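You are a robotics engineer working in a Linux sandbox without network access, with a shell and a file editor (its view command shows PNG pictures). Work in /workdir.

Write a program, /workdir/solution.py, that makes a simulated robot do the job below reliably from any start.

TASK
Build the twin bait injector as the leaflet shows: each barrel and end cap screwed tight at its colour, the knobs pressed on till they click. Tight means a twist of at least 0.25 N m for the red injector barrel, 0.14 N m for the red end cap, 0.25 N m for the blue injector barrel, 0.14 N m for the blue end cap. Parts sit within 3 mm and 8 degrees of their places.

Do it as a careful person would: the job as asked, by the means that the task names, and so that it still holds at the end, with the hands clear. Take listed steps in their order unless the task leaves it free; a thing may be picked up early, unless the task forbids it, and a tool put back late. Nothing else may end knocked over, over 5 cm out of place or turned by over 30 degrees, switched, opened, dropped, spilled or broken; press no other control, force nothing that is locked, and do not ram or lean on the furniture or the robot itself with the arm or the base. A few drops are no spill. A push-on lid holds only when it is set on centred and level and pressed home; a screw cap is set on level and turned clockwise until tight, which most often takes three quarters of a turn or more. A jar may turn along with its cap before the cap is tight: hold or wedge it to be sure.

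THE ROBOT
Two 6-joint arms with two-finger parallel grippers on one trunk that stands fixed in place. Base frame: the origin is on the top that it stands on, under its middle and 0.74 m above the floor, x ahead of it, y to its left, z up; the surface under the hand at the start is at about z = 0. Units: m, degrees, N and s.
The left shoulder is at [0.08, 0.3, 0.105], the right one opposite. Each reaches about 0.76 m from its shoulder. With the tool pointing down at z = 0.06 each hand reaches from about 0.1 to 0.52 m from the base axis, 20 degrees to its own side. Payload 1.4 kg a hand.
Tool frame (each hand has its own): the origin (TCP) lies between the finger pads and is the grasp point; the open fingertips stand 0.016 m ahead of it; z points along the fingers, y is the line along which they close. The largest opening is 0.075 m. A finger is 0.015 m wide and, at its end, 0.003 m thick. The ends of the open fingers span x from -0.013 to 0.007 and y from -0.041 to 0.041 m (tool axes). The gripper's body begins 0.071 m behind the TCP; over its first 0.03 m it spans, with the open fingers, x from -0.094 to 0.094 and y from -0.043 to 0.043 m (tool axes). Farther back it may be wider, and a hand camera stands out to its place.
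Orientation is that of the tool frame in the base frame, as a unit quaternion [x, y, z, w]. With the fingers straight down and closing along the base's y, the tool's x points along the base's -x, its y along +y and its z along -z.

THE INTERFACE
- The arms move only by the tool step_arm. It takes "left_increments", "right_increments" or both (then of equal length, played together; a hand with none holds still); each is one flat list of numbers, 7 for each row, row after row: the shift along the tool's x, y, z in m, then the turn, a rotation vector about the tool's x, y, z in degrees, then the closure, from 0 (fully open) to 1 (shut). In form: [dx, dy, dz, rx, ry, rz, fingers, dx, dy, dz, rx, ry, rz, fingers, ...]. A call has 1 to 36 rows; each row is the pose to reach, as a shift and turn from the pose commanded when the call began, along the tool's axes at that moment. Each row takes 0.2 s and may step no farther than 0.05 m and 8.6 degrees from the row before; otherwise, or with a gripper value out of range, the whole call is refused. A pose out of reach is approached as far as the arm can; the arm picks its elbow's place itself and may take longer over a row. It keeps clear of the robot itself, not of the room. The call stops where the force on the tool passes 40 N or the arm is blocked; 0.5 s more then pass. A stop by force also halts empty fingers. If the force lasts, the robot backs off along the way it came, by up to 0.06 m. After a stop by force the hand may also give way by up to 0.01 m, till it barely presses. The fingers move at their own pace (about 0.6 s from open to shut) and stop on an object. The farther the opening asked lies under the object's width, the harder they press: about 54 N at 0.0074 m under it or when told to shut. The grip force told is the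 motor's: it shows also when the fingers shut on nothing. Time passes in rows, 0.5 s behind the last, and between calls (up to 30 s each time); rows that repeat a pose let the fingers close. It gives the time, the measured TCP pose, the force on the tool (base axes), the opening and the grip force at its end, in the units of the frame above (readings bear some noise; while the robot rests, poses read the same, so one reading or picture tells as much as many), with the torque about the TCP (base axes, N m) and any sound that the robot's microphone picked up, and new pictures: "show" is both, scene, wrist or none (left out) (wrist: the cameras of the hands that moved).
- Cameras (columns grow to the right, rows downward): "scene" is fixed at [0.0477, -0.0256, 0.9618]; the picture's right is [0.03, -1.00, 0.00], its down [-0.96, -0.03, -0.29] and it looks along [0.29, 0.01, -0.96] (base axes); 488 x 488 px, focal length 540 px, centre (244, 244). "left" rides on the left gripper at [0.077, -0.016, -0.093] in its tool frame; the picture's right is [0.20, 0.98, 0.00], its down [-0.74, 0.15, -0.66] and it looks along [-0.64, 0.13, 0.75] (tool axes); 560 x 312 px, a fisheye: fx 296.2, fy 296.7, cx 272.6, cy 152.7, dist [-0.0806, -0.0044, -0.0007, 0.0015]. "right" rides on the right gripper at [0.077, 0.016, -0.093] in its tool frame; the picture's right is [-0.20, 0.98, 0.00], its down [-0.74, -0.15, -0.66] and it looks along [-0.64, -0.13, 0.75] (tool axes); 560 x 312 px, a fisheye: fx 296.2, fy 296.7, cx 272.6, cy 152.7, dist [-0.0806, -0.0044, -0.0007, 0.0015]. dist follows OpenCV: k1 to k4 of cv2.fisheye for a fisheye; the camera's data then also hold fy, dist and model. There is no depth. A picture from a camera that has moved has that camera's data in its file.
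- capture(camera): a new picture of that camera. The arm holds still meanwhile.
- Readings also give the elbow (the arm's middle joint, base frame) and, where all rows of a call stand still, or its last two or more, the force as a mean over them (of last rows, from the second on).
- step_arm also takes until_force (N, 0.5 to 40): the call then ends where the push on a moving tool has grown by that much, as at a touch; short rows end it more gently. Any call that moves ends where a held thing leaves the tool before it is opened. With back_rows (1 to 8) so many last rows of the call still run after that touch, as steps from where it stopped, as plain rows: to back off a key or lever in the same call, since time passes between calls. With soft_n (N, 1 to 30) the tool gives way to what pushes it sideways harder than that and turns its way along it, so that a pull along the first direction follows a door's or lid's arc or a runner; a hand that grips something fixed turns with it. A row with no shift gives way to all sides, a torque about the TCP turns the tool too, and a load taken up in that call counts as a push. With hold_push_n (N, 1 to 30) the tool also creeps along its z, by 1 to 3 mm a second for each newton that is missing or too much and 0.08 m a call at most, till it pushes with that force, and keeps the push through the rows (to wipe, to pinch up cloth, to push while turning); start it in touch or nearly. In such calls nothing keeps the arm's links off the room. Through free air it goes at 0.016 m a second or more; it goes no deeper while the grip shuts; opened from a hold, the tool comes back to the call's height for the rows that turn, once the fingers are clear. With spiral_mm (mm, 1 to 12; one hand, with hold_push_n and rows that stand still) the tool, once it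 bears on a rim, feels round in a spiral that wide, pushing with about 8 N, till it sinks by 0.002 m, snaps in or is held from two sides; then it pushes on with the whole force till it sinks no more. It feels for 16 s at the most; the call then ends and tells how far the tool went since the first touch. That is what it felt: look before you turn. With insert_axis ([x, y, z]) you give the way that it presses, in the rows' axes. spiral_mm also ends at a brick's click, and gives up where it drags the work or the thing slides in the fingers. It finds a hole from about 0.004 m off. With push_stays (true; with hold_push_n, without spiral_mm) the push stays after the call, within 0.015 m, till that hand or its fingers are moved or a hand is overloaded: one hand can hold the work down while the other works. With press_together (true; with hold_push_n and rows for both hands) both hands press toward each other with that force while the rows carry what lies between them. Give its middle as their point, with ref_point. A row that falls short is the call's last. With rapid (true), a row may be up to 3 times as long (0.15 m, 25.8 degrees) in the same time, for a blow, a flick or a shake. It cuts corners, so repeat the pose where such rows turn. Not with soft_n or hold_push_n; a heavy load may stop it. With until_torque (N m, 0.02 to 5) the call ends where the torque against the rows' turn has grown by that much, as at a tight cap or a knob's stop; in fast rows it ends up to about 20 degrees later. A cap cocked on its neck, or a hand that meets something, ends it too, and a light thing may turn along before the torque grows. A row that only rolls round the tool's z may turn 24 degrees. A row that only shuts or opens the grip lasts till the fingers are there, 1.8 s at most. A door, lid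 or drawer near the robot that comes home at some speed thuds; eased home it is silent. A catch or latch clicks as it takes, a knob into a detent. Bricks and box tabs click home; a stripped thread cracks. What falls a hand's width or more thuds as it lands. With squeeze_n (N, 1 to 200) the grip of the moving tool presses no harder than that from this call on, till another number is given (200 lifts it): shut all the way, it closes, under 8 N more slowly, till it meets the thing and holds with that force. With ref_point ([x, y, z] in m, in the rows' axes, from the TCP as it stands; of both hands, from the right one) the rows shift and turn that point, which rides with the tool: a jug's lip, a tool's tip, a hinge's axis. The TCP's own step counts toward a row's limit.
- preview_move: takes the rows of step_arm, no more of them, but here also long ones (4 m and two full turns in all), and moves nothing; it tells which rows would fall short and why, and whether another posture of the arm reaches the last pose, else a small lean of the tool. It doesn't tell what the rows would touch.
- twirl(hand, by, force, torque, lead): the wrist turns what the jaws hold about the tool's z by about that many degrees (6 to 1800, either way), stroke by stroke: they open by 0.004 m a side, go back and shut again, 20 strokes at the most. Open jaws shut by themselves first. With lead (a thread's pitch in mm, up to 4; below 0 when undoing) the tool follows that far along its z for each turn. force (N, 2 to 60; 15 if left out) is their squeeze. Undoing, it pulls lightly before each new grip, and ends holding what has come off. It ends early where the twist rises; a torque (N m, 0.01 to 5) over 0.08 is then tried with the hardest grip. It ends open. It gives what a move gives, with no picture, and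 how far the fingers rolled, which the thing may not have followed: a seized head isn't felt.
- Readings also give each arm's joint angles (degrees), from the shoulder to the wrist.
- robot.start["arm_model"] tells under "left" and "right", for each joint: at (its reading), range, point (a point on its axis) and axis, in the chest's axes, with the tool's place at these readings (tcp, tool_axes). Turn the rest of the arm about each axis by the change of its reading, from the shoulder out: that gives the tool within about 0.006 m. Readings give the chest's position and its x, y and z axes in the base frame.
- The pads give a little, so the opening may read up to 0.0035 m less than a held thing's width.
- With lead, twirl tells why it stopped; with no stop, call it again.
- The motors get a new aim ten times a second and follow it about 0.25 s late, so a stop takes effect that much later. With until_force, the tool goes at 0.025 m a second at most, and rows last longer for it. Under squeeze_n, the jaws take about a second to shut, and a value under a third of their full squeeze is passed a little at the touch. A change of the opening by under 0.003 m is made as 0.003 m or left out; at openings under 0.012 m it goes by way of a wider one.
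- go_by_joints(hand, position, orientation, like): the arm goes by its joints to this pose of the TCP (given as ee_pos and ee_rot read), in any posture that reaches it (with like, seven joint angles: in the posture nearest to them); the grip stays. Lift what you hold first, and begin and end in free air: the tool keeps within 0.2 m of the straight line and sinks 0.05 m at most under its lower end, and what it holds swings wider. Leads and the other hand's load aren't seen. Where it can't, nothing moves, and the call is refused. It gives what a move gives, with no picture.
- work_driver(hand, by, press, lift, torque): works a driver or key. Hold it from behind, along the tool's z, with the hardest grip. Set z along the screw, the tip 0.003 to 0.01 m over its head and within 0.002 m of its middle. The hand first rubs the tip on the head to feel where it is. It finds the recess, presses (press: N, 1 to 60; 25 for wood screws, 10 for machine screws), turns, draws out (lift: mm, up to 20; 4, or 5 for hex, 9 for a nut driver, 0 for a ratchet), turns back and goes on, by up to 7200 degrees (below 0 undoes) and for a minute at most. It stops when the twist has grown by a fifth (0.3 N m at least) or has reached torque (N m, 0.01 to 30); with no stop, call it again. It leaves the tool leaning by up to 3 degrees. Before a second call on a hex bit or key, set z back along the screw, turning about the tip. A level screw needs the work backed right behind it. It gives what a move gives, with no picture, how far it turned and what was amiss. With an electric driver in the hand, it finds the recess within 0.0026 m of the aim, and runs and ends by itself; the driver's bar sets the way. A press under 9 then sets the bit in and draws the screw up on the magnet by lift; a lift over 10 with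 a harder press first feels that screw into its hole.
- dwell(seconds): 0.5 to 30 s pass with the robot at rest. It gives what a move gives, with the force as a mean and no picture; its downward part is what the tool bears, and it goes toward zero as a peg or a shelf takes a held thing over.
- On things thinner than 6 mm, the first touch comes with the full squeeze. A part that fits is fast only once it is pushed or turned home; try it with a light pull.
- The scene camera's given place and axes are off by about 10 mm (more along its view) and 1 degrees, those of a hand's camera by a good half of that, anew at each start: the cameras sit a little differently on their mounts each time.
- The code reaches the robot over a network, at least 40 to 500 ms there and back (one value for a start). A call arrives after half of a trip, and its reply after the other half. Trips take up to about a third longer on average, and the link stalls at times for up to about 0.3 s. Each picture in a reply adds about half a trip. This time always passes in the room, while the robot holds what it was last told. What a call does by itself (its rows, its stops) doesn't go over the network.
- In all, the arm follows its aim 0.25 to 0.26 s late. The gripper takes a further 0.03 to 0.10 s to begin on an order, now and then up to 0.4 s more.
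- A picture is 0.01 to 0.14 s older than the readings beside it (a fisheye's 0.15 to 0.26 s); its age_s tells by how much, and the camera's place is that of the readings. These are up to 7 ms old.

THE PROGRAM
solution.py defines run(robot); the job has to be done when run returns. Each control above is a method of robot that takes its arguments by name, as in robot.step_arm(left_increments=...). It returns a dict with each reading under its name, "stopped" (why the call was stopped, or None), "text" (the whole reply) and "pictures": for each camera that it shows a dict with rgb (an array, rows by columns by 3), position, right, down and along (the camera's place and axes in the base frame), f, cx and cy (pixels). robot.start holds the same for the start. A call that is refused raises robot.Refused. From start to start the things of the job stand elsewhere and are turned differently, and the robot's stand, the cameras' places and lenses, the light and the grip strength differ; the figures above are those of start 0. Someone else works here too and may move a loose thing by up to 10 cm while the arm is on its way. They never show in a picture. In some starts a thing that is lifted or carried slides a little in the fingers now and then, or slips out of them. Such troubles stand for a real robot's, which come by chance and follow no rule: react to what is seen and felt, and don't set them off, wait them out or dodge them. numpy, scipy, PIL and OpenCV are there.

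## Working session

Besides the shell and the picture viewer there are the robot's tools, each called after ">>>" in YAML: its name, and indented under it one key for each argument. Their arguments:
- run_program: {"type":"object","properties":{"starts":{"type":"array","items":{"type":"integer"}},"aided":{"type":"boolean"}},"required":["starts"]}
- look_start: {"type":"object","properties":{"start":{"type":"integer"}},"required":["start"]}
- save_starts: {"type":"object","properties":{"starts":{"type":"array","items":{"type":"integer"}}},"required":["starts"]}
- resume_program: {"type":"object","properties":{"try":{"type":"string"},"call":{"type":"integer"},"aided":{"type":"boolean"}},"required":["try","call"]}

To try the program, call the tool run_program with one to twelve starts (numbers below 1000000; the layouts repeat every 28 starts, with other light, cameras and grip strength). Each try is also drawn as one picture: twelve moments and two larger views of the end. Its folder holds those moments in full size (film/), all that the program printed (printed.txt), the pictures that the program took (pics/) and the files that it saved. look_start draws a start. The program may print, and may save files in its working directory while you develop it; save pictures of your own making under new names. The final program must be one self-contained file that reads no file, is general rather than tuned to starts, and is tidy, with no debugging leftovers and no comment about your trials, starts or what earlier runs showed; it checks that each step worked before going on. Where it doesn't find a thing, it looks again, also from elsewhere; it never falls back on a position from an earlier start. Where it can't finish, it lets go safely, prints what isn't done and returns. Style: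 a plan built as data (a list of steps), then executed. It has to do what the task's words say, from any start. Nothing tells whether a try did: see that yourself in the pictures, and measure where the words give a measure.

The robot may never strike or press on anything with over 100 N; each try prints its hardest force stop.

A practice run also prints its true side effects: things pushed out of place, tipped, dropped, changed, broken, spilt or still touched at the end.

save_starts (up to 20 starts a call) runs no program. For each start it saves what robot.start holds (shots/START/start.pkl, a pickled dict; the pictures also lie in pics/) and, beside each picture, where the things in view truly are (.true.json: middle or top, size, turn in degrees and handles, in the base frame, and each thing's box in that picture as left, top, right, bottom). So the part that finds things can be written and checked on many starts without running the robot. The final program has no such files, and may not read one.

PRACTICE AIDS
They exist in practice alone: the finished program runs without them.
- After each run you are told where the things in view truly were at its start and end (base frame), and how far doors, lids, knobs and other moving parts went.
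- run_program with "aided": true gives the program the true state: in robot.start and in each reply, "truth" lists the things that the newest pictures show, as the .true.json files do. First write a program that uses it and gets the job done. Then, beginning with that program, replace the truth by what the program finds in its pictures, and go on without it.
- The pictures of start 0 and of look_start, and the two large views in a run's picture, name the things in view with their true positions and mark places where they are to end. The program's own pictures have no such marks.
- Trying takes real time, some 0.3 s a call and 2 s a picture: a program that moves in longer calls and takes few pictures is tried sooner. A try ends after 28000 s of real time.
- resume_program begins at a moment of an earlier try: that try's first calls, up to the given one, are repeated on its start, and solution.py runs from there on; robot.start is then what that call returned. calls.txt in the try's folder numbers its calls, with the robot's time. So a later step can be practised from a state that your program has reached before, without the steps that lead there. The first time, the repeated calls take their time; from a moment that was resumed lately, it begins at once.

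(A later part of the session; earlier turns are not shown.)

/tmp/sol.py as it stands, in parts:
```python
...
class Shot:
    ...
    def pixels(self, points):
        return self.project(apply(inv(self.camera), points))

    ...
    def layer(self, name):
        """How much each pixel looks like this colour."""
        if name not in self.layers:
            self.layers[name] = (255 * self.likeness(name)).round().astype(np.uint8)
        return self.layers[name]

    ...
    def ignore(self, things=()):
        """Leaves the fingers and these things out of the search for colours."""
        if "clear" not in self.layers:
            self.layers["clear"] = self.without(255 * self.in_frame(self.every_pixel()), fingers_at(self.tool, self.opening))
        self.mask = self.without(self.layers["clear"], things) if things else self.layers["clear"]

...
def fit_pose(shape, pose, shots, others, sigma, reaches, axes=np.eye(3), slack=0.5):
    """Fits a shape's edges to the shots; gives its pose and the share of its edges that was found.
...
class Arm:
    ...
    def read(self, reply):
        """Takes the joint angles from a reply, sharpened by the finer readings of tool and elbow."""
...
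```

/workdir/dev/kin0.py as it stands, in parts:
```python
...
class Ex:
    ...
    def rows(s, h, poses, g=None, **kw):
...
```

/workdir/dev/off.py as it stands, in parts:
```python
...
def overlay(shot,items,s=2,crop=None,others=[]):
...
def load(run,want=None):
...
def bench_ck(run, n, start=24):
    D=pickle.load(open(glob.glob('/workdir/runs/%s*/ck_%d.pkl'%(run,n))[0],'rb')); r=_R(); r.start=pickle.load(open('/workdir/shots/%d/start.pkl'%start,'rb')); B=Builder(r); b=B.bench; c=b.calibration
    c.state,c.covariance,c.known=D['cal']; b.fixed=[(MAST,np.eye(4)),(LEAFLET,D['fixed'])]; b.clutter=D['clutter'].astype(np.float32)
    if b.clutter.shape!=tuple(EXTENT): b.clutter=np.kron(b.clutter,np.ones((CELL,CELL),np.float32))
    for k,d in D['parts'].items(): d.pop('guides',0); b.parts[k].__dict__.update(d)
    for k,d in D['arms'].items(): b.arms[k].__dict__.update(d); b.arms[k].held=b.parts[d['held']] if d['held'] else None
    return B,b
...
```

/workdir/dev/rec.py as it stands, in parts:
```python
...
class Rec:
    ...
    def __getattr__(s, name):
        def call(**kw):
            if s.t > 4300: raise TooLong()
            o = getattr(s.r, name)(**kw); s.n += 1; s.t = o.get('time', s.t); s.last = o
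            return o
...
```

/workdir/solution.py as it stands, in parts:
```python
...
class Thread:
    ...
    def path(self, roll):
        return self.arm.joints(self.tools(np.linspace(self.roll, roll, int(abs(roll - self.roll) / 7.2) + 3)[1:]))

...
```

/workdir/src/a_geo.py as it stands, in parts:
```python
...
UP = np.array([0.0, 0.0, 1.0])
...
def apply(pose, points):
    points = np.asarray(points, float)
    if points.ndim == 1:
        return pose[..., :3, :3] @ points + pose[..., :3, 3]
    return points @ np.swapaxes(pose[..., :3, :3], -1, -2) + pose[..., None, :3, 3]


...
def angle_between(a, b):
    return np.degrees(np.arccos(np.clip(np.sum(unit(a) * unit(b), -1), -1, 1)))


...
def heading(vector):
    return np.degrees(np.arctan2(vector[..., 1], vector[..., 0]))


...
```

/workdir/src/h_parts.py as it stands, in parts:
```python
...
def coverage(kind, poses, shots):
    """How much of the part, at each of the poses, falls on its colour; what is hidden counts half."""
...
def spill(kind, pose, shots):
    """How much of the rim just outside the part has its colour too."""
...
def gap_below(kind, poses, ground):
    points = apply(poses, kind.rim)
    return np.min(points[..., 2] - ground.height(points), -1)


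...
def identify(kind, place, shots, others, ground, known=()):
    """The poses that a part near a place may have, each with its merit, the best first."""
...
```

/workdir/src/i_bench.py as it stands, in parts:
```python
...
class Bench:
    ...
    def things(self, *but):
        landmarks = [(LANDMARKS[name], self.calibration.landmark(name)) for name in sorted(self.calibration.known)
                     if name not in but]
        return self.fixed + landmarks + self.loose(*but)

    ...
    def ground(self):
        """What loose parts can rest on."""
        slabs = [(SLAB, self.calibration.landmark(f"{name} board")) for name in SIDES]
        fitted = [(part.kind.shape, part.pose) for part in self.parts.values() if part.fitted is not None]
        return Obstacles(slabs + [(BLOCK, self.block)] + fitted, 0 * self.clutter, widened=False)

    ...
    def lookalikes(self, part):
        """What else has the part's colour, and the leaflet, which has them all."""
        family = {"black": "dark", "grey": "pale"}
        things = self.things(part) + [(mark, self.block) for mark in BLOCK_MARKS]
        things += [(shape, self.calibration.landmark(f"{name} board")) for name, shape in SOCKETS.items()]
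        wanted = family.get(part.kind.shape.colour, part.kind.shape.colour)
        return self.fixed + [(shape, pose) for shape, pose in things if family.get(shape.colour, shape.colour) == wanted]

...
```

View /workdir/v/a.png

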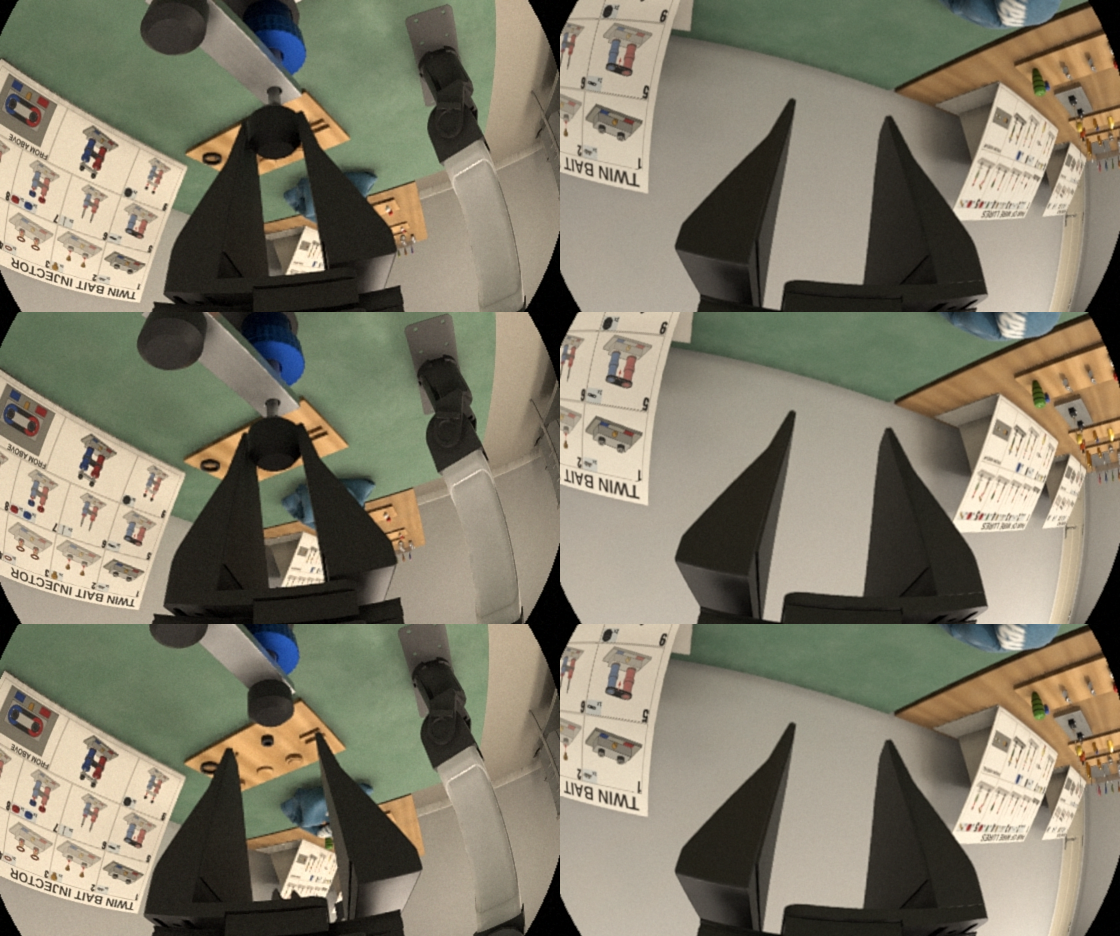

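```bash
cd /workdir; cp solution.py dev/solution_076.py; cp -r src dev/src_076; python3 - <<'E'
import cv2,glob,numpy as np,re,os
fs=sorted(glob.glob('runs/076_start173/pics/*_left.png'),key=lambda f:int(os.path.basename(f).split('_')[0]))
print([os.path.basename(f)[:-9] for f in fs[:70]])
sel=fs[18:42]
ims=[]
for f in sel:
    im=cv2.resize(cv2.imread(f),None,fx=.6,fy=.6,interpolation=cv2.INTER_AREA); cv2.putText(im,os.path.basename(f)[:-4],(5,18),0,.6,(0,255,255),2); ims.append(im)
ims+=[ims[0]*0]*(-len(ims)%4)
cv2.imwrite('v/a.png',np.vstack([np.hstack(ims[i:i+4]) for i in range(0,len(ims),4)]))
E
cat dev/build.sh dev/off.py dev/x7.py dev/t4.py; cat src/c_vision.py
```

```text
['000', '005', '013', '015', '018', '020', '023', '025', '028', '030', '033', '036', '067', '080', '081', '083', '086', '088', '101', '103', '105', '108', '110', '113', '115', '117', '119', '145', '147', '149', '152', '154', '158', '160', '162', '164', '166', '168', '171', '173', '175', '177', '204', '206', '208', '210', '212', '214', '217', '219', '221', '245', '247', '249', '251', '253', '255', '257', '259', '262', '264', '290', '292', '294', '296', '298', '300', '302', '304', '306']
#!/bin/bash
# build.sh [dev files...]: src modules + the given dev files -> solution.py
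cd /workdir; cat src/[a-y]_*.py "$@" > solution.py; python3 -c "import ast;ast.parse(open('solution.py').read())" && wc -l solution.py
import sys,glob,pickle,time; sys.path.insert(0,'/workdir/dev')
for _f in sorted(glob.glob('/workdir/src/[a-y]_*.py')): exec(compile(open(_f).read(),_f,'exec'))
from mont import mont
np.set_printoptions(precision=2,suppress=True,linewidth=200)
def overlay(shot,items,s=2,crop=None,others=[]):
    im=cv2.resize(np.clip(shot.raw*shot.gains,0,255).astype(np.uint8),None,fx=s,fy=s,interpolation=cv2.INTER_CUBIC); U=[]
    fing=[(a,inv(shot.camera)@b) for a,b in fingers_at(shot.tool,shot.opening)+others]
    for k,(shape,pose) in enumerate(items):
        view=inv(shot.camera)@pose; ch,ol=shot.visible_edges(shape,view,fing); uv=shot.project(apply(view,shape.points[ch])); U.append(uv)
        for (u,v),o in zip(uv,ol): cv2.circle(im,(int(((u+.5)*s-.5)*8),int(((v+.5)*s-.5)*8)),7,(255,0,255) if o else (0,255,255),-1,cv2.LINE_AA,3)
    if crop:
        c=(shot.pixels(apply(items[0][1],items[0][0].centre))*s).astype(int); im=np.pad(im,((crop,crop),(crop,crop),(0,0))); c=np.clip(c,0,[560*s,312*s]).astype(int); im=im[c[1]:c[1]+2*crop,c[0]:c[0]+2*crop]
    return np.ascontiguousarray(im)
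def ray(s,u,v):
    p=(np.array([u,v],float)-s.middle)/s.focal; r=norm(p); a=r
    k1,k2,k3,k4=s.distortion
    for i in range(20): q=a*a; a=r/(1+q*(k1+q*(k2+q*(k3+q*k4))))
    return s.camera[:3,:3]@np.r_[np.sin(a)*p/r,np.cos(a)]
def hit(s,u,v,z=0):
    d=ray(s,u,v); o=s.camera[:3,3]; return o+d*(z-o[2])/d[2]
def tri(*obs):
    A=0;b=0
    for s,u,v in obs: d=ray(s,u,v); P=np.eye(3)-np.outer(d,d); A=A+P; b=b+P@s.camera[:3,3]
    return np.linalg.solve(A,b)
def load(run,want=None):
    D=pickle.load(open(glob.glob('/workdir/runs/%s*'%run)[0]+'/shots.pkl','rb') if not run.startswith('/') else open(run+'/shots.pkl','rb')); S=[]
    P=sorted((f for f in glob.glob(glob.glob('/workdir/runs/%s*'%run)[0]+'/pics/*.png') if 'scene' not in f),key=lambda f:int(f.split('/')[-1].split('_')[0]))[-len(D['shots']):]
    for d,f in zip(D['shots'],P):
        if want is not None and not want(d['n']): continue
        if 'raw' not in d: d['raw']=cv2.imread(f)[...,::-1]; assert d['name'] in f.split('/')[-1]
        s=Shot.__new__(Shot); s.__dict__.update(d); s.mask=None; s.raw=np.ascontiguousarray(s.raw); s.gains=np.ones(3) if s.gains is None else s.gains; s.layers={}; s.shares={}; S.append(s)
    cal=Calibration(); cal.state,cal.covariance,cal.known=D['cal']
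    return cal,S,D
def bench_from(run):
    _,S,D=load(run); b=Bench.__new__(Bench); b.calibration=Calibration(); b.parts=parts_list(); b.arms={}; b.fixed=[(MAST,np.eye(4))]; b.clutter=np.zeros(EXTENT,np.float32)
    for s in S:
        if s.tag=='park': b.calibration.fit_fingers(s)
    b.overview=[s for s in S if s.tag=='survey']
    for s in b.overview: s.settle(*b.calibration.place(s,b.calibration.state))
    b.understand(b.overview); return b,S,D
def use(n): t=open('/workdir/dev/%s.py'%n).read(); exec(t[:t.rindex('\nif __name')].replace("exec(open('/workdir/dev/off.py').read())",''),globals())
class _R: pass
def bench_ck(run, n, start=24):
    D=pickle.load(open(glob.glob('/workdir/runs/%s*/ck_%d.pkl'%(run,n))[0],'rb')); r=_R(); r.start=pickle.load(open('/workdir/shots/%d/start.pkl'%start,'rb')); B=Builder(r); b=B.bench; c=b.calibration
    c.state,c.covariance,c.known=D['cal']; b.fixed=[(MAST,np.eye(4)),(LEAFLET,D['fixed'])]; b.clutter=D['clutter'].astype(np.float32)
    if b.clutter.shape!=tuple(EXTENT): b.clutter=np.kron(b.clutter,np.ones((CELL,CELL),np.float32))
    for k,d in D['parts'].items(): d.pop('guides',0); b.parts[k].__dict__.update(d)
    for k,d in D['arms'].items(): b.arms[k].__dict__.update(d); b.arms[k].held=b.parts[d['held']] if d['held'] else None
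    return B,b
log=print
def run(robot):
    B, b = resumed(robot, '074_start145', 76); REC.n = 157
    for a in b.arms.values(): a.aim, a.tracked = a.q.copy(), False
    p = b.parts['insert at red']; p.brought = p.handled = True; p.pose = None
    try:
        B.recover()
        log('undone', execute([Step("fit", ("insert at red",))], B))
    finally: save_shots(b)
# offline survey with the final file on recorded shots
import os,sys; os.environ['OMP_NUM_THREADS']=os.environ['OPENBLAS_NUM_THREADS']='1'
exec(open('/workdir/dev/off.py').read())
exec(compile(open('/workdir/solution.py').read(),'solution.py','exec'))
run=sys.argv[1]
r=_R(); r.start=pickle.load(open('/workdir/shots/24/start.pkl','rb')); b=Builder(r).bench
cal,S,D=load(run,lambda n:n<=50)
for s in S[:2]: b.calibration.fit_fingers(s)
for s in S[2:]: s.settle(*b.calibration.place(s,b.calibration.state))
b.sweep=lambda arm:[s for s in S[2:] if s.name==arm.name]
b.survey(); print(b.calibration.state[-9:].round(),{k:None if p.pose is None else p.centre.round().tolist() for k,p in b.parts.items()})
n=int(sys.argv[2]); ck=int(sys.argv[3])
B,b=bench_ck(run,ck); cal,S,D=load(run,lambda k:n-39<k<=n); print(len(S), b.calibration.state[-9:].round())
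b.surveyed=True; b.park=lambda arm:None; b.sweep=lambda arm:[s for s in S if s.name==arm.name]
b.resurvey(); print(b.calibration.state[-9:].round(),{k:None if p.pose is None else p.centre.round().tolist() for k,p in b.parts.items()})


# ---------------------------------------------------------------- pictures

MOUNTS = {name: frame(np.array([[0.2029 * side, -0.7385, -0.6430], [0.9792, 0.1530 * side, 0.1333 * side],
                                [0.0, -0.6567, 0.7542]]), (77.5, -16.05 * side, -93.9))
          for name, side in SIDES.items()}
TABLE_GREEN = np.array([0.308, 0.378, 0.314])


def ramp(value, zero, one):
    return np.clip((value - zero) / (one - zero), 0, 1)


def sample(image, uv, smooth=cv2.INTER_LINEAR):
    """The image's values at these pixel positions; an image of bytes stands for shares from 0 to 1."""
    flat = np.asarray(uv, np.float32).reshape(-1, 2)
    padded = np.zeros((-(-len(flat) // 1024) * 1024 or 1024, 2), np.float32)
    padded[:len(flat)] = flat
    values = cv2.remap(image, padded.reshape(-1, 1024, 2), None, smooth, borderMode=cv2.BORDER_REPLICATE)
    values = values.reshape((-1,) + image.shape[2:])[:len(flat)].reshape(uv.shape[:-1] + image.shape[2:])
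    return values / np.float32(255) if image.dtype == np.uint8 else values


def table_cast(rgb):
    """The gains that give the table its usual green, or None if little of it shows."""
    pixels = rgb[::4, ::4].reshape(-1, 3).astype(float)
    share = pixels / (pixels.sum(1, keepdims=True) + 1)
    table = (share[:, 1] - share[:, [0, 2]].mean(1) > 0.05) & (share[:, 2] > 0.25) & (pixels[:, 1] > 60)
    return TABLE_GREEN / np.median(share[table], 0) if table.mean() > 0.15 else None


class Shot:
    """A hand camera's picture, with the state of the arm that took it."""

    def __init__(self, picture, name, q, aim, opening, gains):
        self.name, self.opening, self.raw, self.gains = name, opening, np.array(picture["rgb"], np.uint8), gains
        self.focal, self.middle = np.array([picture["f"], picture["fy"]]), np.array([picture["cx"], picture["cy"]])
        self.distortion = np.array(picture["dist"], float)
        self.q, self.strain = q, aim - q
        self.tool = self.camera = self.mask = None
        self.layers, self.shares = {}, {}

    def settle(self, tool, camera):
        self.tool, self.camera = tool, camera

    def shows(self, landmark):
        return self.shares.get(landmark, 0) > 0.55

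    @property
    def askew(self):
        """Whether landmarks are in sight and none of them fits well."""
        return max(self.shares.values(), default=1) < 0.68

    def colours(self, uv):
        return sample(self.raw.astype(np.float32), uv, cv2.INTER_CUBIC) * self.gains

    def every_pixel(self):
        return np.moveaxis(np.indices(self.raw.shape[:2], np.float32)[::-1], 0, -1)

    def project(self, points):
        """Pixel positions of points given in the camera's frame."""
        off_axis = np.hypot(points[..., 0], points[..., 1]) + 1e-9
        angle = np.minimum(np.arctan2(off_axis, points[..., 2]), 1.5)
        square = angle * angle
        k1, k2, k3, k4 = self.distortion
        scale = angle * (1 + square * (k1 + square * (k2 + square * (k3 + square * k4)))) / off_axis
        return points[..., :2] * scale[..., None] * self.focal + self.middle

    def pixels(self, points):
        return self.project(apply(inv(self.camera), points))

    def footprints(self):
        """Where the ray of each pixel meets the table's plane; far off for those that do not."""
        angles = np.linspace(0, 1.5, 60)
        radii = (self.project(np.column_stack([np.sin(angles), 0 * angles, np.cos(angles)])) - self.middle) / self.focal
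        offsets = (self.every_pixel() - self.middle) / self.focal
        angle = np.interp(norm(offsets), radii[:, 0], angles)
        rays = np.dstack([unit(offsets) * np.sin(angle)[..., None], np.cos(angle)]) @ self.camera[:3, :3].T
        return self.camera[:3, 3] + rays * self.camera[2, 3] / np.maximum(-rays[..., 2:], 0.01)

    def in_frame(self, uv):
        """Clear of the picture's border, its dark corners and the gripper's body."""
        return (uv[..., 1] > 3) & (uv[..., 1] < 268) & (norm(uv - self.middle) < 268)

    def layer(self, name):
        """How much each pixel looks like this colour."""
        if name not in self.layers:
            self.layers[name] = (255 * self.likeness(name)).round().astype(np.uint8)
        return self.layers[name]

    def silhouette(self, things):
        image = np.zeros(self.raw.shape[:2], np.uint8)
        for shape, pose in things:
            corners = apply(pose, shape.triangles.reshape(-1, 3)).reshape(-1, 3, 1, 3)
            shares = np.arange(0, 1, 0.125 if shape.radius > 45 else 1)[:, None]
            outlines = self.pixels((corners + (np.roll(corners, -1, 1) - corners) * shares).reshape(len(corners), -1, 3))
            for outline in outlines[self.in_frame(outlines).any(1)].round().astype(np.int32):
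                cv2.fillPoly(image, [outline], 1)
        return image

    def without(self, mask, things):
        """The mask with the things blanked out."""
        return cv2.erode((mask * (1 - self.silhouette(things))).astype(np.uint8), np.ones((5, 5)))

    def ignore(self, things=()):
        """Leaves the fingers and these things out of the search for colours."""
        if "clear" not in self.layers:
            self.layers["clear"] = self.without(255 * self.in_frame(self.every_pixel()), fingers_at(self.tool, self.opening))
        self.mask = self.without(self.layers["clear"], things) if things else self.layers["clear"]

    def likeness(self, name):
        rgb = cv2.GaussianBlur((self.raw * self.gains).astype(np.float32), (0, 0), 0.7)
        hue, saturation, value = cv2.split(cv2.cvtColor(rgb + 2, cv2.COLOR_RGB2HSV))

        def near(wanted, width, soft):
            return ramp(np.abs(wrap(hue - wanted)), width + soft, width)

        if name == "table":
            return near(135, 32, 14) * ramp(saturation, 0.11, 0.19)
        if name == "off table":
            return 1 - self.likeness("table")
        if name == "wood":
            return near(34, 12, 14) * ramp(saturation, 0.22, 0.34) * ramp(saturation, 0.76, 0.66)
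        if name == "brass":
            return np.max([near(52, 13, 5) * ramp(saturation, 0.52, 0.64), near(35, 8, 4) * ramp(saturation, 0.74, 0.82),
                           near(55, 9, 5) * ramp(saturation, 0.25, 0.4) * ramp(value, 170, 210)], 0)
        if name == "orange":
            return near(18, 5, 5) * ramp(saturation, 0.52, 0.66)
        if name == "red":
            return near(358, 9, 7) * ramp(saturation, 0.3, 0.55)
        if name == "blue":
            return near(228, 14, 7) * ramp(saturation, 0.3, 0.55)
        if name == "red patch":
            return near(357, 14, 12) * ramp(saturation, 0.25, 0.5)
        if name == "blue patch":
            return near(220, 16, 14) * ramp(saturation, 0.25, 0.5)
        if name == "paper":
            return ramp(saturation, 0.26, 0.18) * ramp(value, 70, 100)
        plain = ramp(saturation, 0.24, 0.13)
        if name in ("black", "dark"):
            brightest = 80 if name == "black" else 110
            matt = np.maximum(plain * ramp(value, brightest + 25, brightest),
                              near(35, 30, 30) * ramp(saturation, 0.65, 0.55) * ramp(value, 62, 45))
            sheen = plain * ramp(value, 175, 150) * cv2.morphologyEx(matt, cv2.MORPH_CLOSE, np.ones((29, 29)))
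            return np.maximum(matt, sheen * (name == "black"))
        greenish = near(135, 32, 14) * ramp(saturation, 0.08, 0.15)
        return plain * ramp(value, 55, 85) * (1 - greenish * (name == "pale"))

    def visible_edges(self, shape, view, others):
        """The shape's edge samples in sight, and which of them border on the background."""
        eye = inv(view)[:3, 3]
        sight = eye - shape.points
        one, two = np.sum(shape.one * sight, 1) > 0, np.sum(shape.two * sight, 1) > 0
        chosen = np.flatnonzero((one != two) | (one & two & shape.sharp))
        chosen = chosen[self.in_frame(self.project(apply(view, shape.points[chosen])))]
        chosen = chosen[~shape.hides(shape.points[chosen], eye, grow=-0.15)]
        for other, other_view in others:
            local = inv(other_view) @ view
            middle = apply(other_view, other.centre)
            rays = unit(apply(view, shape.points[chosen]))
            close = np.flatnonzero(norm(np.cross(rays, middle)) < other.radius + 2)
            if len(close) and other.distance(apply(local, eye)) > 1:
                hidden = other.hides(apply(local, shape.points[chosen[close]]), apply(local, eye), grow=0.8, start=0.012)
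                chosen = np.delete(chosen, close[hidden])
        outline = one[chosen] != two[chosen]
        beside = shape.points[chosen[outline]] + 1.0 * shape.outward[chosen[outline]]
        outline[outline] = ~shape.hides(beside, eye, start=-np.inf)
        return chosen, outline

    def edges(self, shape, view, reach, others):
        """Seeks the shape's edges within reach pixels of where the view (camera from shape) puts them.

        Gives how each sample moves across its edge with a twist of the shape, how far off its edge
        lies, and how many were sought. A long reach goes by colour, a short one by contrast.
        """
        chosen, outline = self.visible_edges(shape, view, others)
        colours = np.where(outline, shape.colour, shape.inside[chosen])
        if reach > 3:
            chosen, colours = chosen[colours != ""], colours[colours != ""]
        points = shape.points[chosen]
        uv = self.project(apply(view, points))
        moves = np.stack([self.project(apply(view, points + 0.01 * axis)) - uv for axis in np.eye(3)], 2) / 0.01
        tangent = unit(np.einsum("nij,nj->ni", moves, shape.tangents[chosen]))
        normal = tangent[:, ::-1] * [1, -1]
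        slope = np.einsum("ni,nij->nj", normal, moves)
        sign = np.where(np.sum(slope * shape.outward[chosen], 1) < 0, -1, 1)[:, None]
        normal, slope = normal * sign, slope * sign
        steps = np.arange(-reach - 1.5, reach + 1.6, 0.5)
        lines = (uv[:, None, None] + steps[:, None] * normal[:, None, None]
                 + np.array([-1, 0, 1])[:, None, None] * tangent[:, None, None])
        if reach > 3:
            profile = np.zeros(lines.shape[::2])
            for colour in set(colours):
                profile[colours == colour] = sample(self.layer(colour), lines[colours == colour]).mean(1)
            contrast = 40 * (profile[:, :-4] - profile[:, 4:])
            steps = steps[2:-2]
        else:
            profile = self.colours(lines).mean(1)
            contrast = norm(profile[:, 2:] - profile[:, :-2])
            steps = steps[1:-1]
        offset, strength = best_peaks(contrast, steps, reach)
        found = strength > 7
        rows = np.hstack([slope, np.radians(np.cross(points, slope))])
        return rows[found], offset[found], len(chosen)


def best_peaks(contrast, steps, reach):
    """The strongest peak of each profile, nearer ones preferred, to a fraction of a step."""
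    before, here, after = contrast[:, :-2], contrast[:, 1:-1], contrast[:, 2:]
    merit = ((here >= before) & (here > after)) * here * np.exp(-0.8 * (steps[1:-1] / reach) ** 2)
    row, best = np.arange(len(contrast)), merit.argmax(1)
    before, here, after = before[row, best], here[row, best], after[row, best]
    offset = steps[1:-1][best] + np.clip(0.25 * (before - after) / np.minimum(before - 2 * here + after, -1e-6), -0.5, 0.5)
    return offset, np.where(merit[row, best] > 0, here, 0)


def robust_step(groups, prior, away, reach):
    """The change of the unknowns that best fits groups of (rows, offsets), and the information on them.

    The prior is an information matrix; the unknowns now stand `away` from its mean.
    """
    step, information = np.zeros(len(prior)), prior
    for scale in (reach / 2, reach / 4, reach / 6 + 0.1, reach / 8 + 0.15):
        information, pull = prior.copy(), -prior @ away
        for rows, offsets in groups:
            weight = 1 / (1 + ((rows @ step - offsets) / scale) ** 2) / (1 + len(offsets) / 40)
            weight /= (0.25 + reach / 12) ** 2
            information += (rows.T * weight) @ rows
            pull += rows.T @ (weight * offsets)
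        step = np.linalg.solve(information, pull)
    return step, information
```

View /workdir/v/a.png

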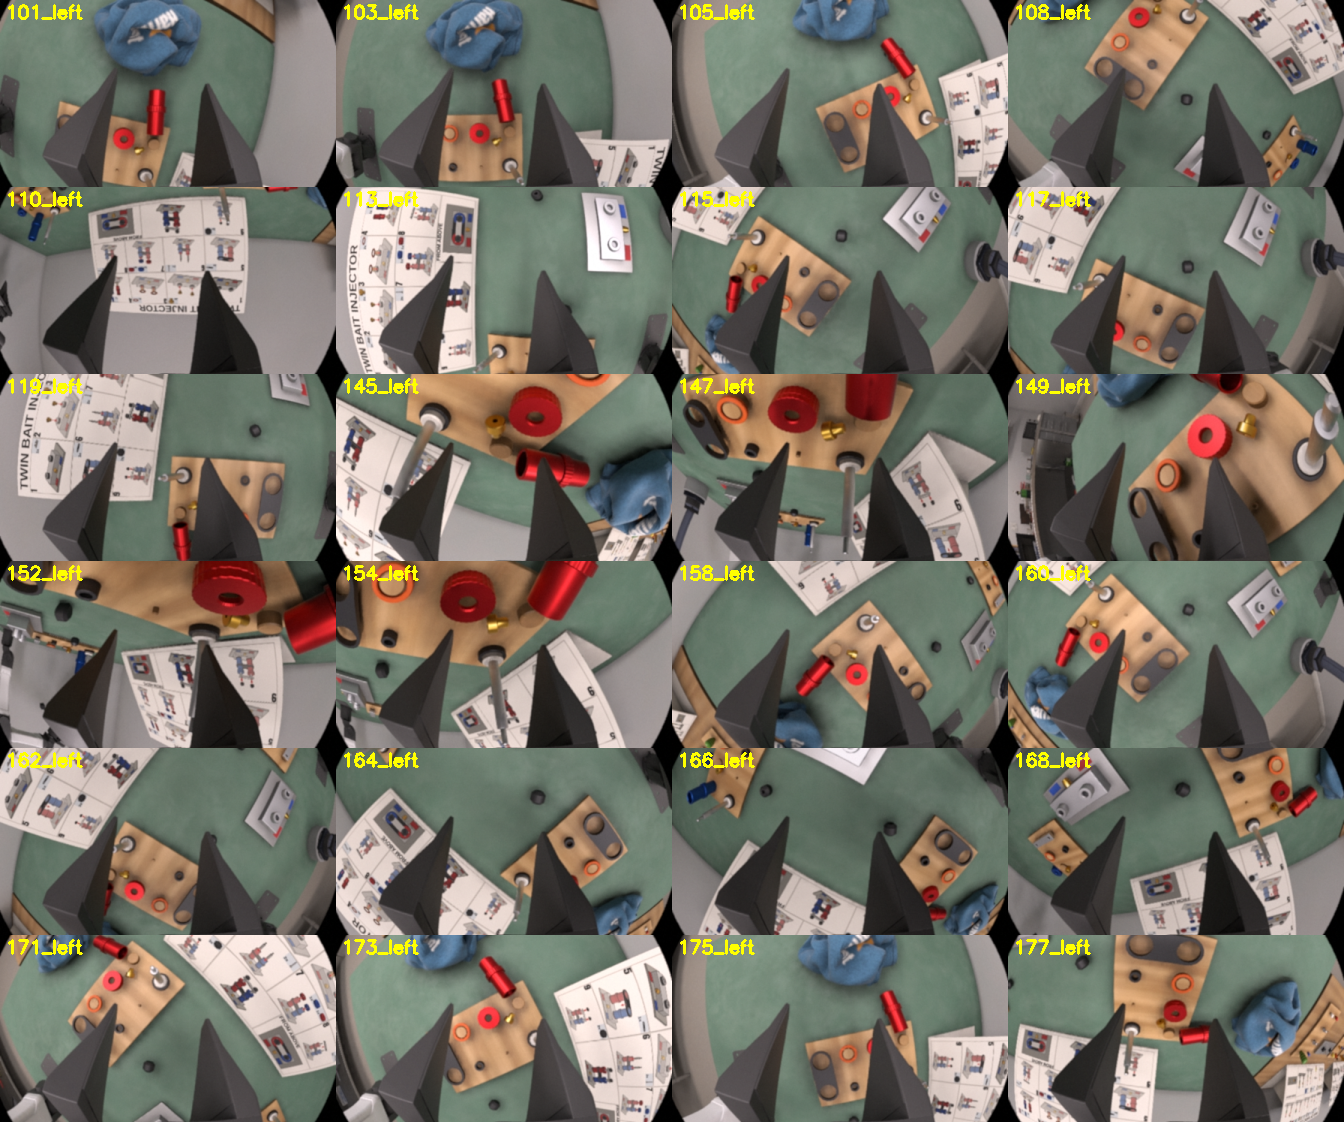

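```bash
cd /workdir; sed 's/s.t > 4300/s.t > 800/' dev/rec.py > dev/rec_short.py; dev/build.sh dev/rec_short.py; cat dev/lg.sh dev/sm.sh; cat src/m_plan.py
```

```text
2900 solution.py
#!/bin/bash
# lg.sh RUN [pattern to drop]: compact log
for f in /workdir/runs/$1*/log.txt; do echo "== $f"; grep -v "look {\|${2:-zzzz}" $f | cut -c1-220 | sed 's/\(settle \[[^]]*\]\).*/\1/; s/  */ /g'; done
#!/bin/bash
# sm.sh RUNS...: one summary per run
for r in "$@"; do for d in /workdir/runs/$r*; do f=$d/log.txt; echo "== $(basename $d) steps $(grep -c CHECKPOINT $f) last: $(tail -1 $f | cut -c1-60) dips $(grep -c dipped $f) plans $(grep -c ' plan ' $f) checks $(grep -c ' check ' $f)"; grep -A${CTX:-0} "TROUBLE" $f | grep -v '^--' | cut -c1-200; grep "heard" $f | grep -v snap | awk '{printf "%s:%s ",$1,$5} END {if (NR) print ""}'; done; done


# ---------------------------------------------------------------- the plan

Step = namedtuple("Step", "skill arguments")
MOST_TRIES = 6

PLAN = [
    Step("look_around", ()),
    Step("bring_block", ()),
    Step("study_block", ()),
    Step("fit", ("insert at red",)),
    Step("fit", ("insert at blue",)),
    Step("fit", ("ring at red",)),
    Step("fit", ("ring at blue",)),
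    Step("fit", ("red barrel",)),
    Step("screw", ("red barrel", 0.25)),
    Step("fit", ("blue barrel",)),
    Step("screw", ("blue barrel", 0.25)),
    Step("fit", ("brace",)),
    Step("fit", ("rod at red",)),
    Step("fit", ("rod at blue",)),
    Step("fit", ("red cap",)),
    Step("screw", ("red cap", 0.14)),
    Step("fit", ("blue cap",)),
    Step("screw", ("blue cap", 0.14)),
    Step("fit", ("link",)),
    Step("fit", ("knob at red",)),
    Step("fit", ("knob at blue",)),
    Step("clear_hands", ()),
]


def title(step):
    return " ".join([step.skill.replace("_", " "), *step.arguments[:1]])


def execute(plan, builder):
    """Does the steps in order, each until it has worked or has failed too often; gives those left undone."""
    done, failures, shaken = set(), Counter(), False
    while len(done) < len(plan):
        step = next(step for step in plan if step not in done)
        if failures[step] >= MOST_TRIES:
            break
        builder.bench.setbacks = failures[step]
        try:
            if shaken:
                builder.recover()
            log("STEP", title(step))
            getattr(builder, step.skill)(*step.arguments)
            done.add(step)
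            shaken = False
            checkpoint(builder, title(step))
        except Exception as trouble:
            print(f"{title(step)}: {trouble}")
            log("TROUBLE", title(step), repr(trouble)[:200], "" if isinstance(trouble, Failure) else traceback.format_exc()[-900:])
            failures[step] += 1
            shaken = True
            if step.skill == "screw":
                done.discard(Step("fit", step.arguments[:1]))
    return [step for step in plan if step not in done]


def run(robot):
    builder = Builder(robot)
    undone = execute(PLAN, builder)
    if undone:
        with suppress(Exception):
            builder.clear_hands()
        print("Not done:", "; ".join(map(title, undone)))
    else:
        print("The injector is built.")
```

>>> run_program:
  starts: [173]

```text
start 173: the program ran to its end; ended at 801 s after 347 calls; force stops 0; side effects: none; picture: runs/077_start173/film.png
truly, at the start (base frame, m): blending block middle [0.39, 0.124, 0.024], turned -84.0 degrees; nozzle insert middle [0.401, 0.348, 0.021], turned 122.0 degrees; seal ring middle [0.303, 0.361, 0.023], turned -87.0 degrees; plunger rod middle [0.429, 0.291, 0.067], turned -87.0 degrees; barrel brace middle [0.248, 0.321, 0.024], turned -87.0 degrees; nozzle insert middle [0.348, -0.183, 0.022], turned 177.0 degrees; seal ring middle [0.281, -0.194, 0.023], turned -97.0 degrees; plunger rod middle [0.412, -0.133, 0.067], turned -97.0 degrees; link bar middle [0.229, -0.149, 0.024], turned -97.0 degrees; red injector barrel middle [0.411, 0.43, 0.023], turned 42.0 degrees; red end cap middle [0.364, 0.364, 0.02], turned -87.0 degrees; push knob middle [0.293, 0.19, 0.012], turned 122.0 degrees; blue injector barrel middle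 [0.403, -0.208, 0.055], turned -97.0 degrees; blue end cap middle [0.347, -0.264, 0.008], turned -11.0 degrees; push knob middle [0.347, -0.044, 0.011], turned -76.0 degrees; injector parts board middle [0.34, 0.325, 0.012], turned -87.0 degrees
truly, at the end (base frame, m): blending block middle [0.202, 0.035, 0.024], turned -91.0 degrees; nozzle insert middle [0.401, 0.348, 0.021], turned 122.0 degrees; seal ring middle [0.303, 0.361, 0.023], turned -87.0 degrees; plunger rod middle [0.429, 0.291, 0.067], turned -87.0 degrees; barrel brace middle [0.248, 0.321, 0.024], turned -87.0 degrees; nozzle insert middle [0.348, -0.183, 0.022], turned 177.0 degrees; seal ring middle [0.281, -0.194, 0.023], turned -97.0 degrees; plunger rod middle [0.412, -0.133, 0.067], turned -97.0 degrees; link bar middle [0.229, -0.149, 0.024], turned -97.0 degrees; red injector barrel middle [0.411, 0.43, 0.023], turned 42.0 degrees; red end cap middle [0.364, 0.364, 0.02], turned -87.0 degrees; push knob middle [0.293, 0.19, 0.012], turned 122.0 degrees; blue injector barrel middle [0.403, -0.208, 0.055], turned -97.0 degrees; blue end cap middle [0.347, -0.264, 0.008], turned -11.0 degrees; push knob middle [0.347, -0.044, 0.011], turned -76.0 degrees; injector parts board middle [0.34, 0.325, 0.012], turned -87.0 degrees
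fit insert at red: the insert at red was not found
```

```bash
cd /workdir; python3 dev/final.py | tail -1; dev/lg.sh 077 | head -90; grep -n "INSERT" src/*.py; sed -n 1,60p src/d_calib.py | head -5; grep -n "def fit_pose" -A45 src/*.py | cut -d- -f3- | head -70
```

```text
[]
== /workdir/runs/077_start173/log.txt
 0 0 2 STEP look around
 4 5 2 ahead left 0.0
 8 11 2 ahead right -0.04
 50 93 23 seek red barrel 0.61 [400.48 480.47 12.9 ]
 50 93 24 seek red cap 0.79 [362.64 372.61 10.93]
 50 93 26 seek blue barrel 0.66 [ 413.59 -201.22 11.15]
 50 93 27 seek blue cap 0.91 [ 357.15 -257.34 -0.19]
 50 93 29 seek insert at red 0.62 [ 356.69 -176.87 12.1 ]
 50 93 31 seek knob at red 0.7 [305.46 201.75 5.96]
 50 93 34 seek insert at blue 0.15 [395.61 356.26 10.79]
 50 93 37 seek knob at blue 0.87 [353.47 -36.82 21.25]
 50 93 37 CHECKPOINT 50 look around 204
 50 93 37 STEP bring block
 50 93 37 block left [ 17. 0. 28. 0. 180. 0.] [393.29 132.42 276.96] [210. 45. 45. -0. -0. -90.]
 52 128 39 reconsider left 0.66 0.69 False [ 0.26 -0.33 0.48 -0.03 0.04 -0.02]
 54 135 39 settle [ 0.91 -1.04 1.94]
 55 138 39 settle [0.32 0.22 1.08]
 58 150 39 set down [207.42 37.97 -90.26]
 62 157 40 reconsider left 0.62 0.7 False [ 0.33 -0.18 -0.01 -0.04 0.02 0.06]
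 63 157 41 reconsider left 0.6 0.66 False [ 0.06 0.08 -0.1 -0.01 -0.01 0. ]
 63 157 41 CHECKPOINT 63 bring block 211
 63 157 41 STEP study block
 65 162 42 reconsider left 0.5 0.66 False [-0.93 -0.15 -0.56 0.11 0.02 -0.05]
 67 167 44 reconsider left 0.6 0.83 True [ 1.06 0.15 -0.05 -0.12 -0.02 -0.05]
 74 190 47 reconsider right 0.72 0.87 True [ 0.67 0.13 0.26 -0.07 -0.01 0.05]
 76 198 50 CHECKPOINT 76 study block 215
 76 198 50 STEP fit insert at red
 115 279 58 seek insert at red 0.15 [409.02 361.74 19.32]
 115 279 61 seek insert at red 0.15 [409.02 361.74 19.32]
 157 371 69 seek insert at red 0.19 [394.14 355.5 11.99]
 157 371 73 seek insert at red 0.19 [394.14 355.5 11.99]
 161 391 76 inspect insert at red 2 0.36 0.3 [408.99 360.58 21.55] 90.49 -150.1
 163 396 78 inspect insert at red 3 0.36 0.29 [408.47 362.32 20.4 ] 89.48 -144.99
 165 406 80 inspect insert at red 4 0.31 0.29 [409.68 360.35 20.16] 86.86 -152.56
 167 411 82 inspect insert at red 5 0.35 0.26 [409.09 360.69 20.17] 86.75 -149.91
 167 411 85 seek insert at red 0.13 [394.14 355.5 11.99]
 206 495 90 seek insert at red 0.13 [394.16 356.2 29.66]
 206 495 92 seek insert at red 0.13 [394.16 356.2 29.66]
 248 584 99 seek insert at red 0.14 [395.71 355.03 29.27]
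 248 584 103 seek insert at red 0.14 [395.71 355.03 29.27]
 286 669 109 seek insert at red 0.11 [399.18 352.99 9.85]
 286 669 109 TROUBLE fit insert at red Failure('the insert at red was not found') 
 330 760 117 seek insert at red 0.12 [395.7 354.87 29. ]
 330 760 118 STEP fit insert at red
 347 801 118 TROUBLE too long
src/b_shapes.py:85:BOSS_X, BOSS_TOP, BODY_TOP, BOARD_TOP, INSERT_TOP = 34.25, 48.0, 33.2, 12.0, 57.0
src/b_shapes.py:133:INSERT = Shape([cylinder(8.9, 11, 18.9), lathe((3.9, 0), (4.9, 1.1), (4.9, 12))], "brass",
src/h_parts.py:43:    "insert": Kind("insert", INSERT, 68), "ring": Kind("ring", RING, symmetric=True), "rod": Kind("rod", ROD, 94, matt=0.4),
src/l_builder.py:279:            return INSERT_TOP + 2.8 - apply(descent.tool(0), FINGERTIPS)[2]
src/l_builder.py:348:            arm.rise(INSERT_TOP + 35, step=6, rest=4)


# ---------------------------------------------------------------- calibration

SHOULDER = np.eye(6)[1]
src/e_find.py:88:def fit_pose(shape, pose, shots, others, sigma, reaches, axes=np.eye(3), slack=0.5):
    """Fits a shape's edges to the shots; gives its pose and the share of its edges that was found.

    Sigma is the doubt about the given pose, along and about the axes; slack is that of the cameras' places.
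    """
    pivot = frame(axes, apply(pose, shape.centre))
    doubts = np.concatenate([sigma, np.full(3 * len(shots), slack)])
    unknowns, prior = np.zeros(len(doubts)), np.diag(1 / doubts ** 2)
    seen_from = [(inv(shot.camera), others + fingers_at(shot.tool, shot.opening)) for shot in shots]
    seen_from = [(view, [(other, view @ place) for other, place in near]) for view, near in seen_from]
    groups, sought = [], 0
    for reach in reaches:
        poses = pivot @ twist(unknowns[:6] + 1e-3 * np.vstack([np.zeros(6), np.eye(6)])) @ inv(pivot) @ pose
        change = untwist(inv(poses[0]) @ poses[1:]).T / 1e-3
        groups, sought = [], 0
        for k, (shot, (view, near)) in enumerate(zip(shots, seen_from)):
            own = slice(6 + 3 * k, 9 + 3 * k)
            found, offsets, count = shot.edges(shape, view @ shift(*unknowns[own]) @ poses[0], reach, near)
            rows = np.zeros((len(found), len(unknowns)))
            rows[:, :6], rows[:, own] = found @ change, found[:, :3] @ poses[0, :3, :3].T
            groups.append((rows, offsets))
            sought += count
        unknowns += robust_step(groups, prior, unknowns, reach)[0]
    share = sum(np.sum(np.abs(offsets) < 0.7) for _, offsets in groups) / max(sought, 12)
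    return pivot @ twist(unknowns[:6]) @ inv(pivot) @ pose, share


def refit_pose(shape, pose, shots, others, sigma, axes=np.eye(3), possible=None):
    """Fits a shape that should be about where it was; only if that fails does it look farther, among the possible poses."""
    def best_of(starts, reaches):
        fits = [fit_pose(shape, start, shots, others, wide, reach, axes, 0.15) for start, reach in product(starts, reaches)]
        return max((fit for fit in fits if possible is None or possible(fit[0])), key=lambda fit: fit[1], default=(pose, 0.0))

    best, wide = fit_pose(shape, pose, shots, others, sigma, (3, 3, 2, 1.5), axes, 0.15), np.multiply(sigma, 3)
    if best[1] > 0.65:
        return best
    best = max(best, best_of([pose], [(7, 5, 3, 2, 1.5), (18, 12, 8, 5, 3, 2, 1.5)]), key=lambda fit: fit[1])
    if best[1] > 0.62:
        return best
    pivot = frame(axes, apply(pose, shape.centre))
    around = pivot @ twist(np.random.default_rng(0).uniform(-1.7, 1.7, (14, 6)) * wide) @ inv(pivot)
    far = best_of(np.concatenate([around, shift(z=np.array([-32, -24, -16, -8, 8, 16]))]) @ pose, [(7, 5, 3, 2, 1.5)])
    return far if far[1] > best[1] + 0.1 else best
```

```bash
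cd /workdir; sed -n 125,150p src/b_shapes.py; cat > dev/t5.py <<'E'
import os,sys; os.environ['OMP_NUM_THREADS']=os.environ['OPENBLAS_NUM_THREADS']='1'
exec(open('/workdir/dev/off.py').read())
run=sys.argv[1]; ns=[int(v) for v in sys.argv[2].split(',')]; P=np.array(sys.argv[4:7],float)
B,b=bench_ck(run,int(sys.argv[3])); cal,S,D=load(run,lambda n:n in ns)
part=b.parts['insert at red']; kind=part.kind
for s in S: s.ignore(b.lookalikes(part))
others=b.things(part)
fits=identify(kind,P,S[-4:],others,b.ground())
for m,p in fits[:6]:
    sh=fit_pose(kind.shape,p,S[-4:],others,(1,1,1,3,3,3),(1.5,))[1]
    print(round(m,2),'share',round(sh,2),'cov',round(coverage(kind,p,S[-4:]),2),'spill',round(spill(kind,p,S[-4:]),2),'gap',round(gap_below(kind,p,b.ground()),1),apply(p,kind.shape.centre),round(angle_between(p[:3,2],UP)),round(heading(p[:3,2])))
p=fits[0][1]; rows=[]
for s in S:
    a=overlay(s,[(kind.shape,p)],s=4,crop=120,others=others)
    c=(s.pixels(apply(p,kind.shape.centre))).astype(int)
    def cr(im): return cv2.resize(np.pad(im,((30,30),(30,30))+((0,0),)*(im.ndim-2))[c[1]:c[1]+60,c[0]:c[0]+60],None,fx=4,fy=4,interpolation=cv2.INTER_CUBIC)
    rows.append(np.vstack([cr(np.clip(s.raw*s.gains,0,255).astype(np.uint8)),a,np.dstack([cr(s.layer('brass'))]*2+[255-cr(s.mask)])]))
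    print(s.n,s.shares,s.gains)
cv2.imwrite('/workdir/v/a.png',np.hstack(rows)[...,::-1])
E
python3 dev/t5.py 077 159,161,163,165,167 76 409 361 20
```

```text
    return Shape([cylinder(16.35, 0, 85), cylinder(19.2, 29.6, 41.7)], colour,
                 [(circle(13, 85), 1, ""), (circle(14.6, 0), -1, "")])


def cap_shape(colour):
    return Shape([cylinder(20.8, 0.4, 16)], colour, [(circle(6.5, 16), 1, ""), (circle(17.5, 0.4), -1, "")])


INSERT = Shape([cylinder(8.9, 11, 18.9), lathe((3.9, 0), (4.9, 1.1), (4.9, 12))], "brass",
               [(circle(2.25, 19), 1, "")], spacing=2.0)
RING = Shape([cylinder(18, 0.4, 4)], "orange", [(circle(12.9, 4), 1, ""), (circle(12.9, 0.4), -1, "")])
ROD = Shape([cylinder(12.5, 0, 12), cylinder(5.9, 11, 91.8), cylinder(2.95, 91, 109.5)], "pale")
KNOB = Shape([lathe((7, 0), (12, 5), (12, 17), (8, 21))], "black", [(circle(4, 0), -1, "")], spacing=2.0)
BRACE = Shape([np.vstack([cylinder(22, 0, 8, x=x) for x in (-34, 34)])], "dark",
              [(circle(17.15, z, x=x), facing, "") for x in (-34, 34) for z, facing in ((8, 1), (0, -1))])
LINK = Shape([box(-46, 46, -9.9, 9.9, 0, 8)], "pale",
             [(circle(3.8, z, x=x), facing, "") for x in (-34, 34) for z, facing in ((8, 1), (0, -1))])

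# The finger on the tool's +y side with the jaws shut: its outline as the camera sees it, and its two halves.
FINGER_OUTLINE = np.array([(-53.2, 2.75, -38.2), (-25.65, 0.7, -8), (-5.14, -0.02, 14.87), (5.71, 0.28, 15.61),
                           (6.45, 2.83, 15.89), (6.71, 7.62, -12.11), (6.75, 23.4, -50)])
FINGER_TIP = np.array([(-5.2, 0, 15.5), (6.4, 0, 15.9), (-5.2, 2.9, 15.5), (6.5, 2.9, 15.9),
                       (-29.5, 0.7, -12), (6.7, 0.3, -12), (-29.5, 7.6, -12), (6.7, 7.6, -12)])
FINGER_ROOT = np.vstack([FINGER_TIP[4:], [(-60, 3.3, -45.7), (-60, 22, -45.7), (6.8, 23.4, -50),
                                          (-93, 4, -62), (-93, 27, -62), (-93, 4, -72), (-93, 27, -72),
                                          (6.8, 3, -72), (6.8, 27, -72)]])
0.36 share 0.5 cov 0.66 spill 0.0 gap -0.1 [400.75 356.23  20.76] 87 -149
0.26 share 0.32 cov 0.66 spill 0.04 gap -1.8 [399.4  355.13  20.86] 101 -24
0.22 share 0.24 cov 0.65 spill 0.04 gap -1.2 [398.36 355.24  20.68] 96 99
0.21 share 0.16 cov 0.64 spill 0.05 gap 0.0 [398.3  356.41  20.49] 79 91
0.21 share 0.3 cov 0.61 spill 0.03 gap -0.3 [399.73 354.9   21.81] 15 21
0.2 share 0.25 cov 0.63 spill 0.04 gap 0.8 [398.48 355.8   21.7 ] 52 98
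159 {} [1.   1.03 0.98]
161 {} [1.   1.03 0.98]
163 {} [1.   1.03 0.98]
165 {} [1.   1.03 0.98]
167 {} [1.   1.03 0.98]
```

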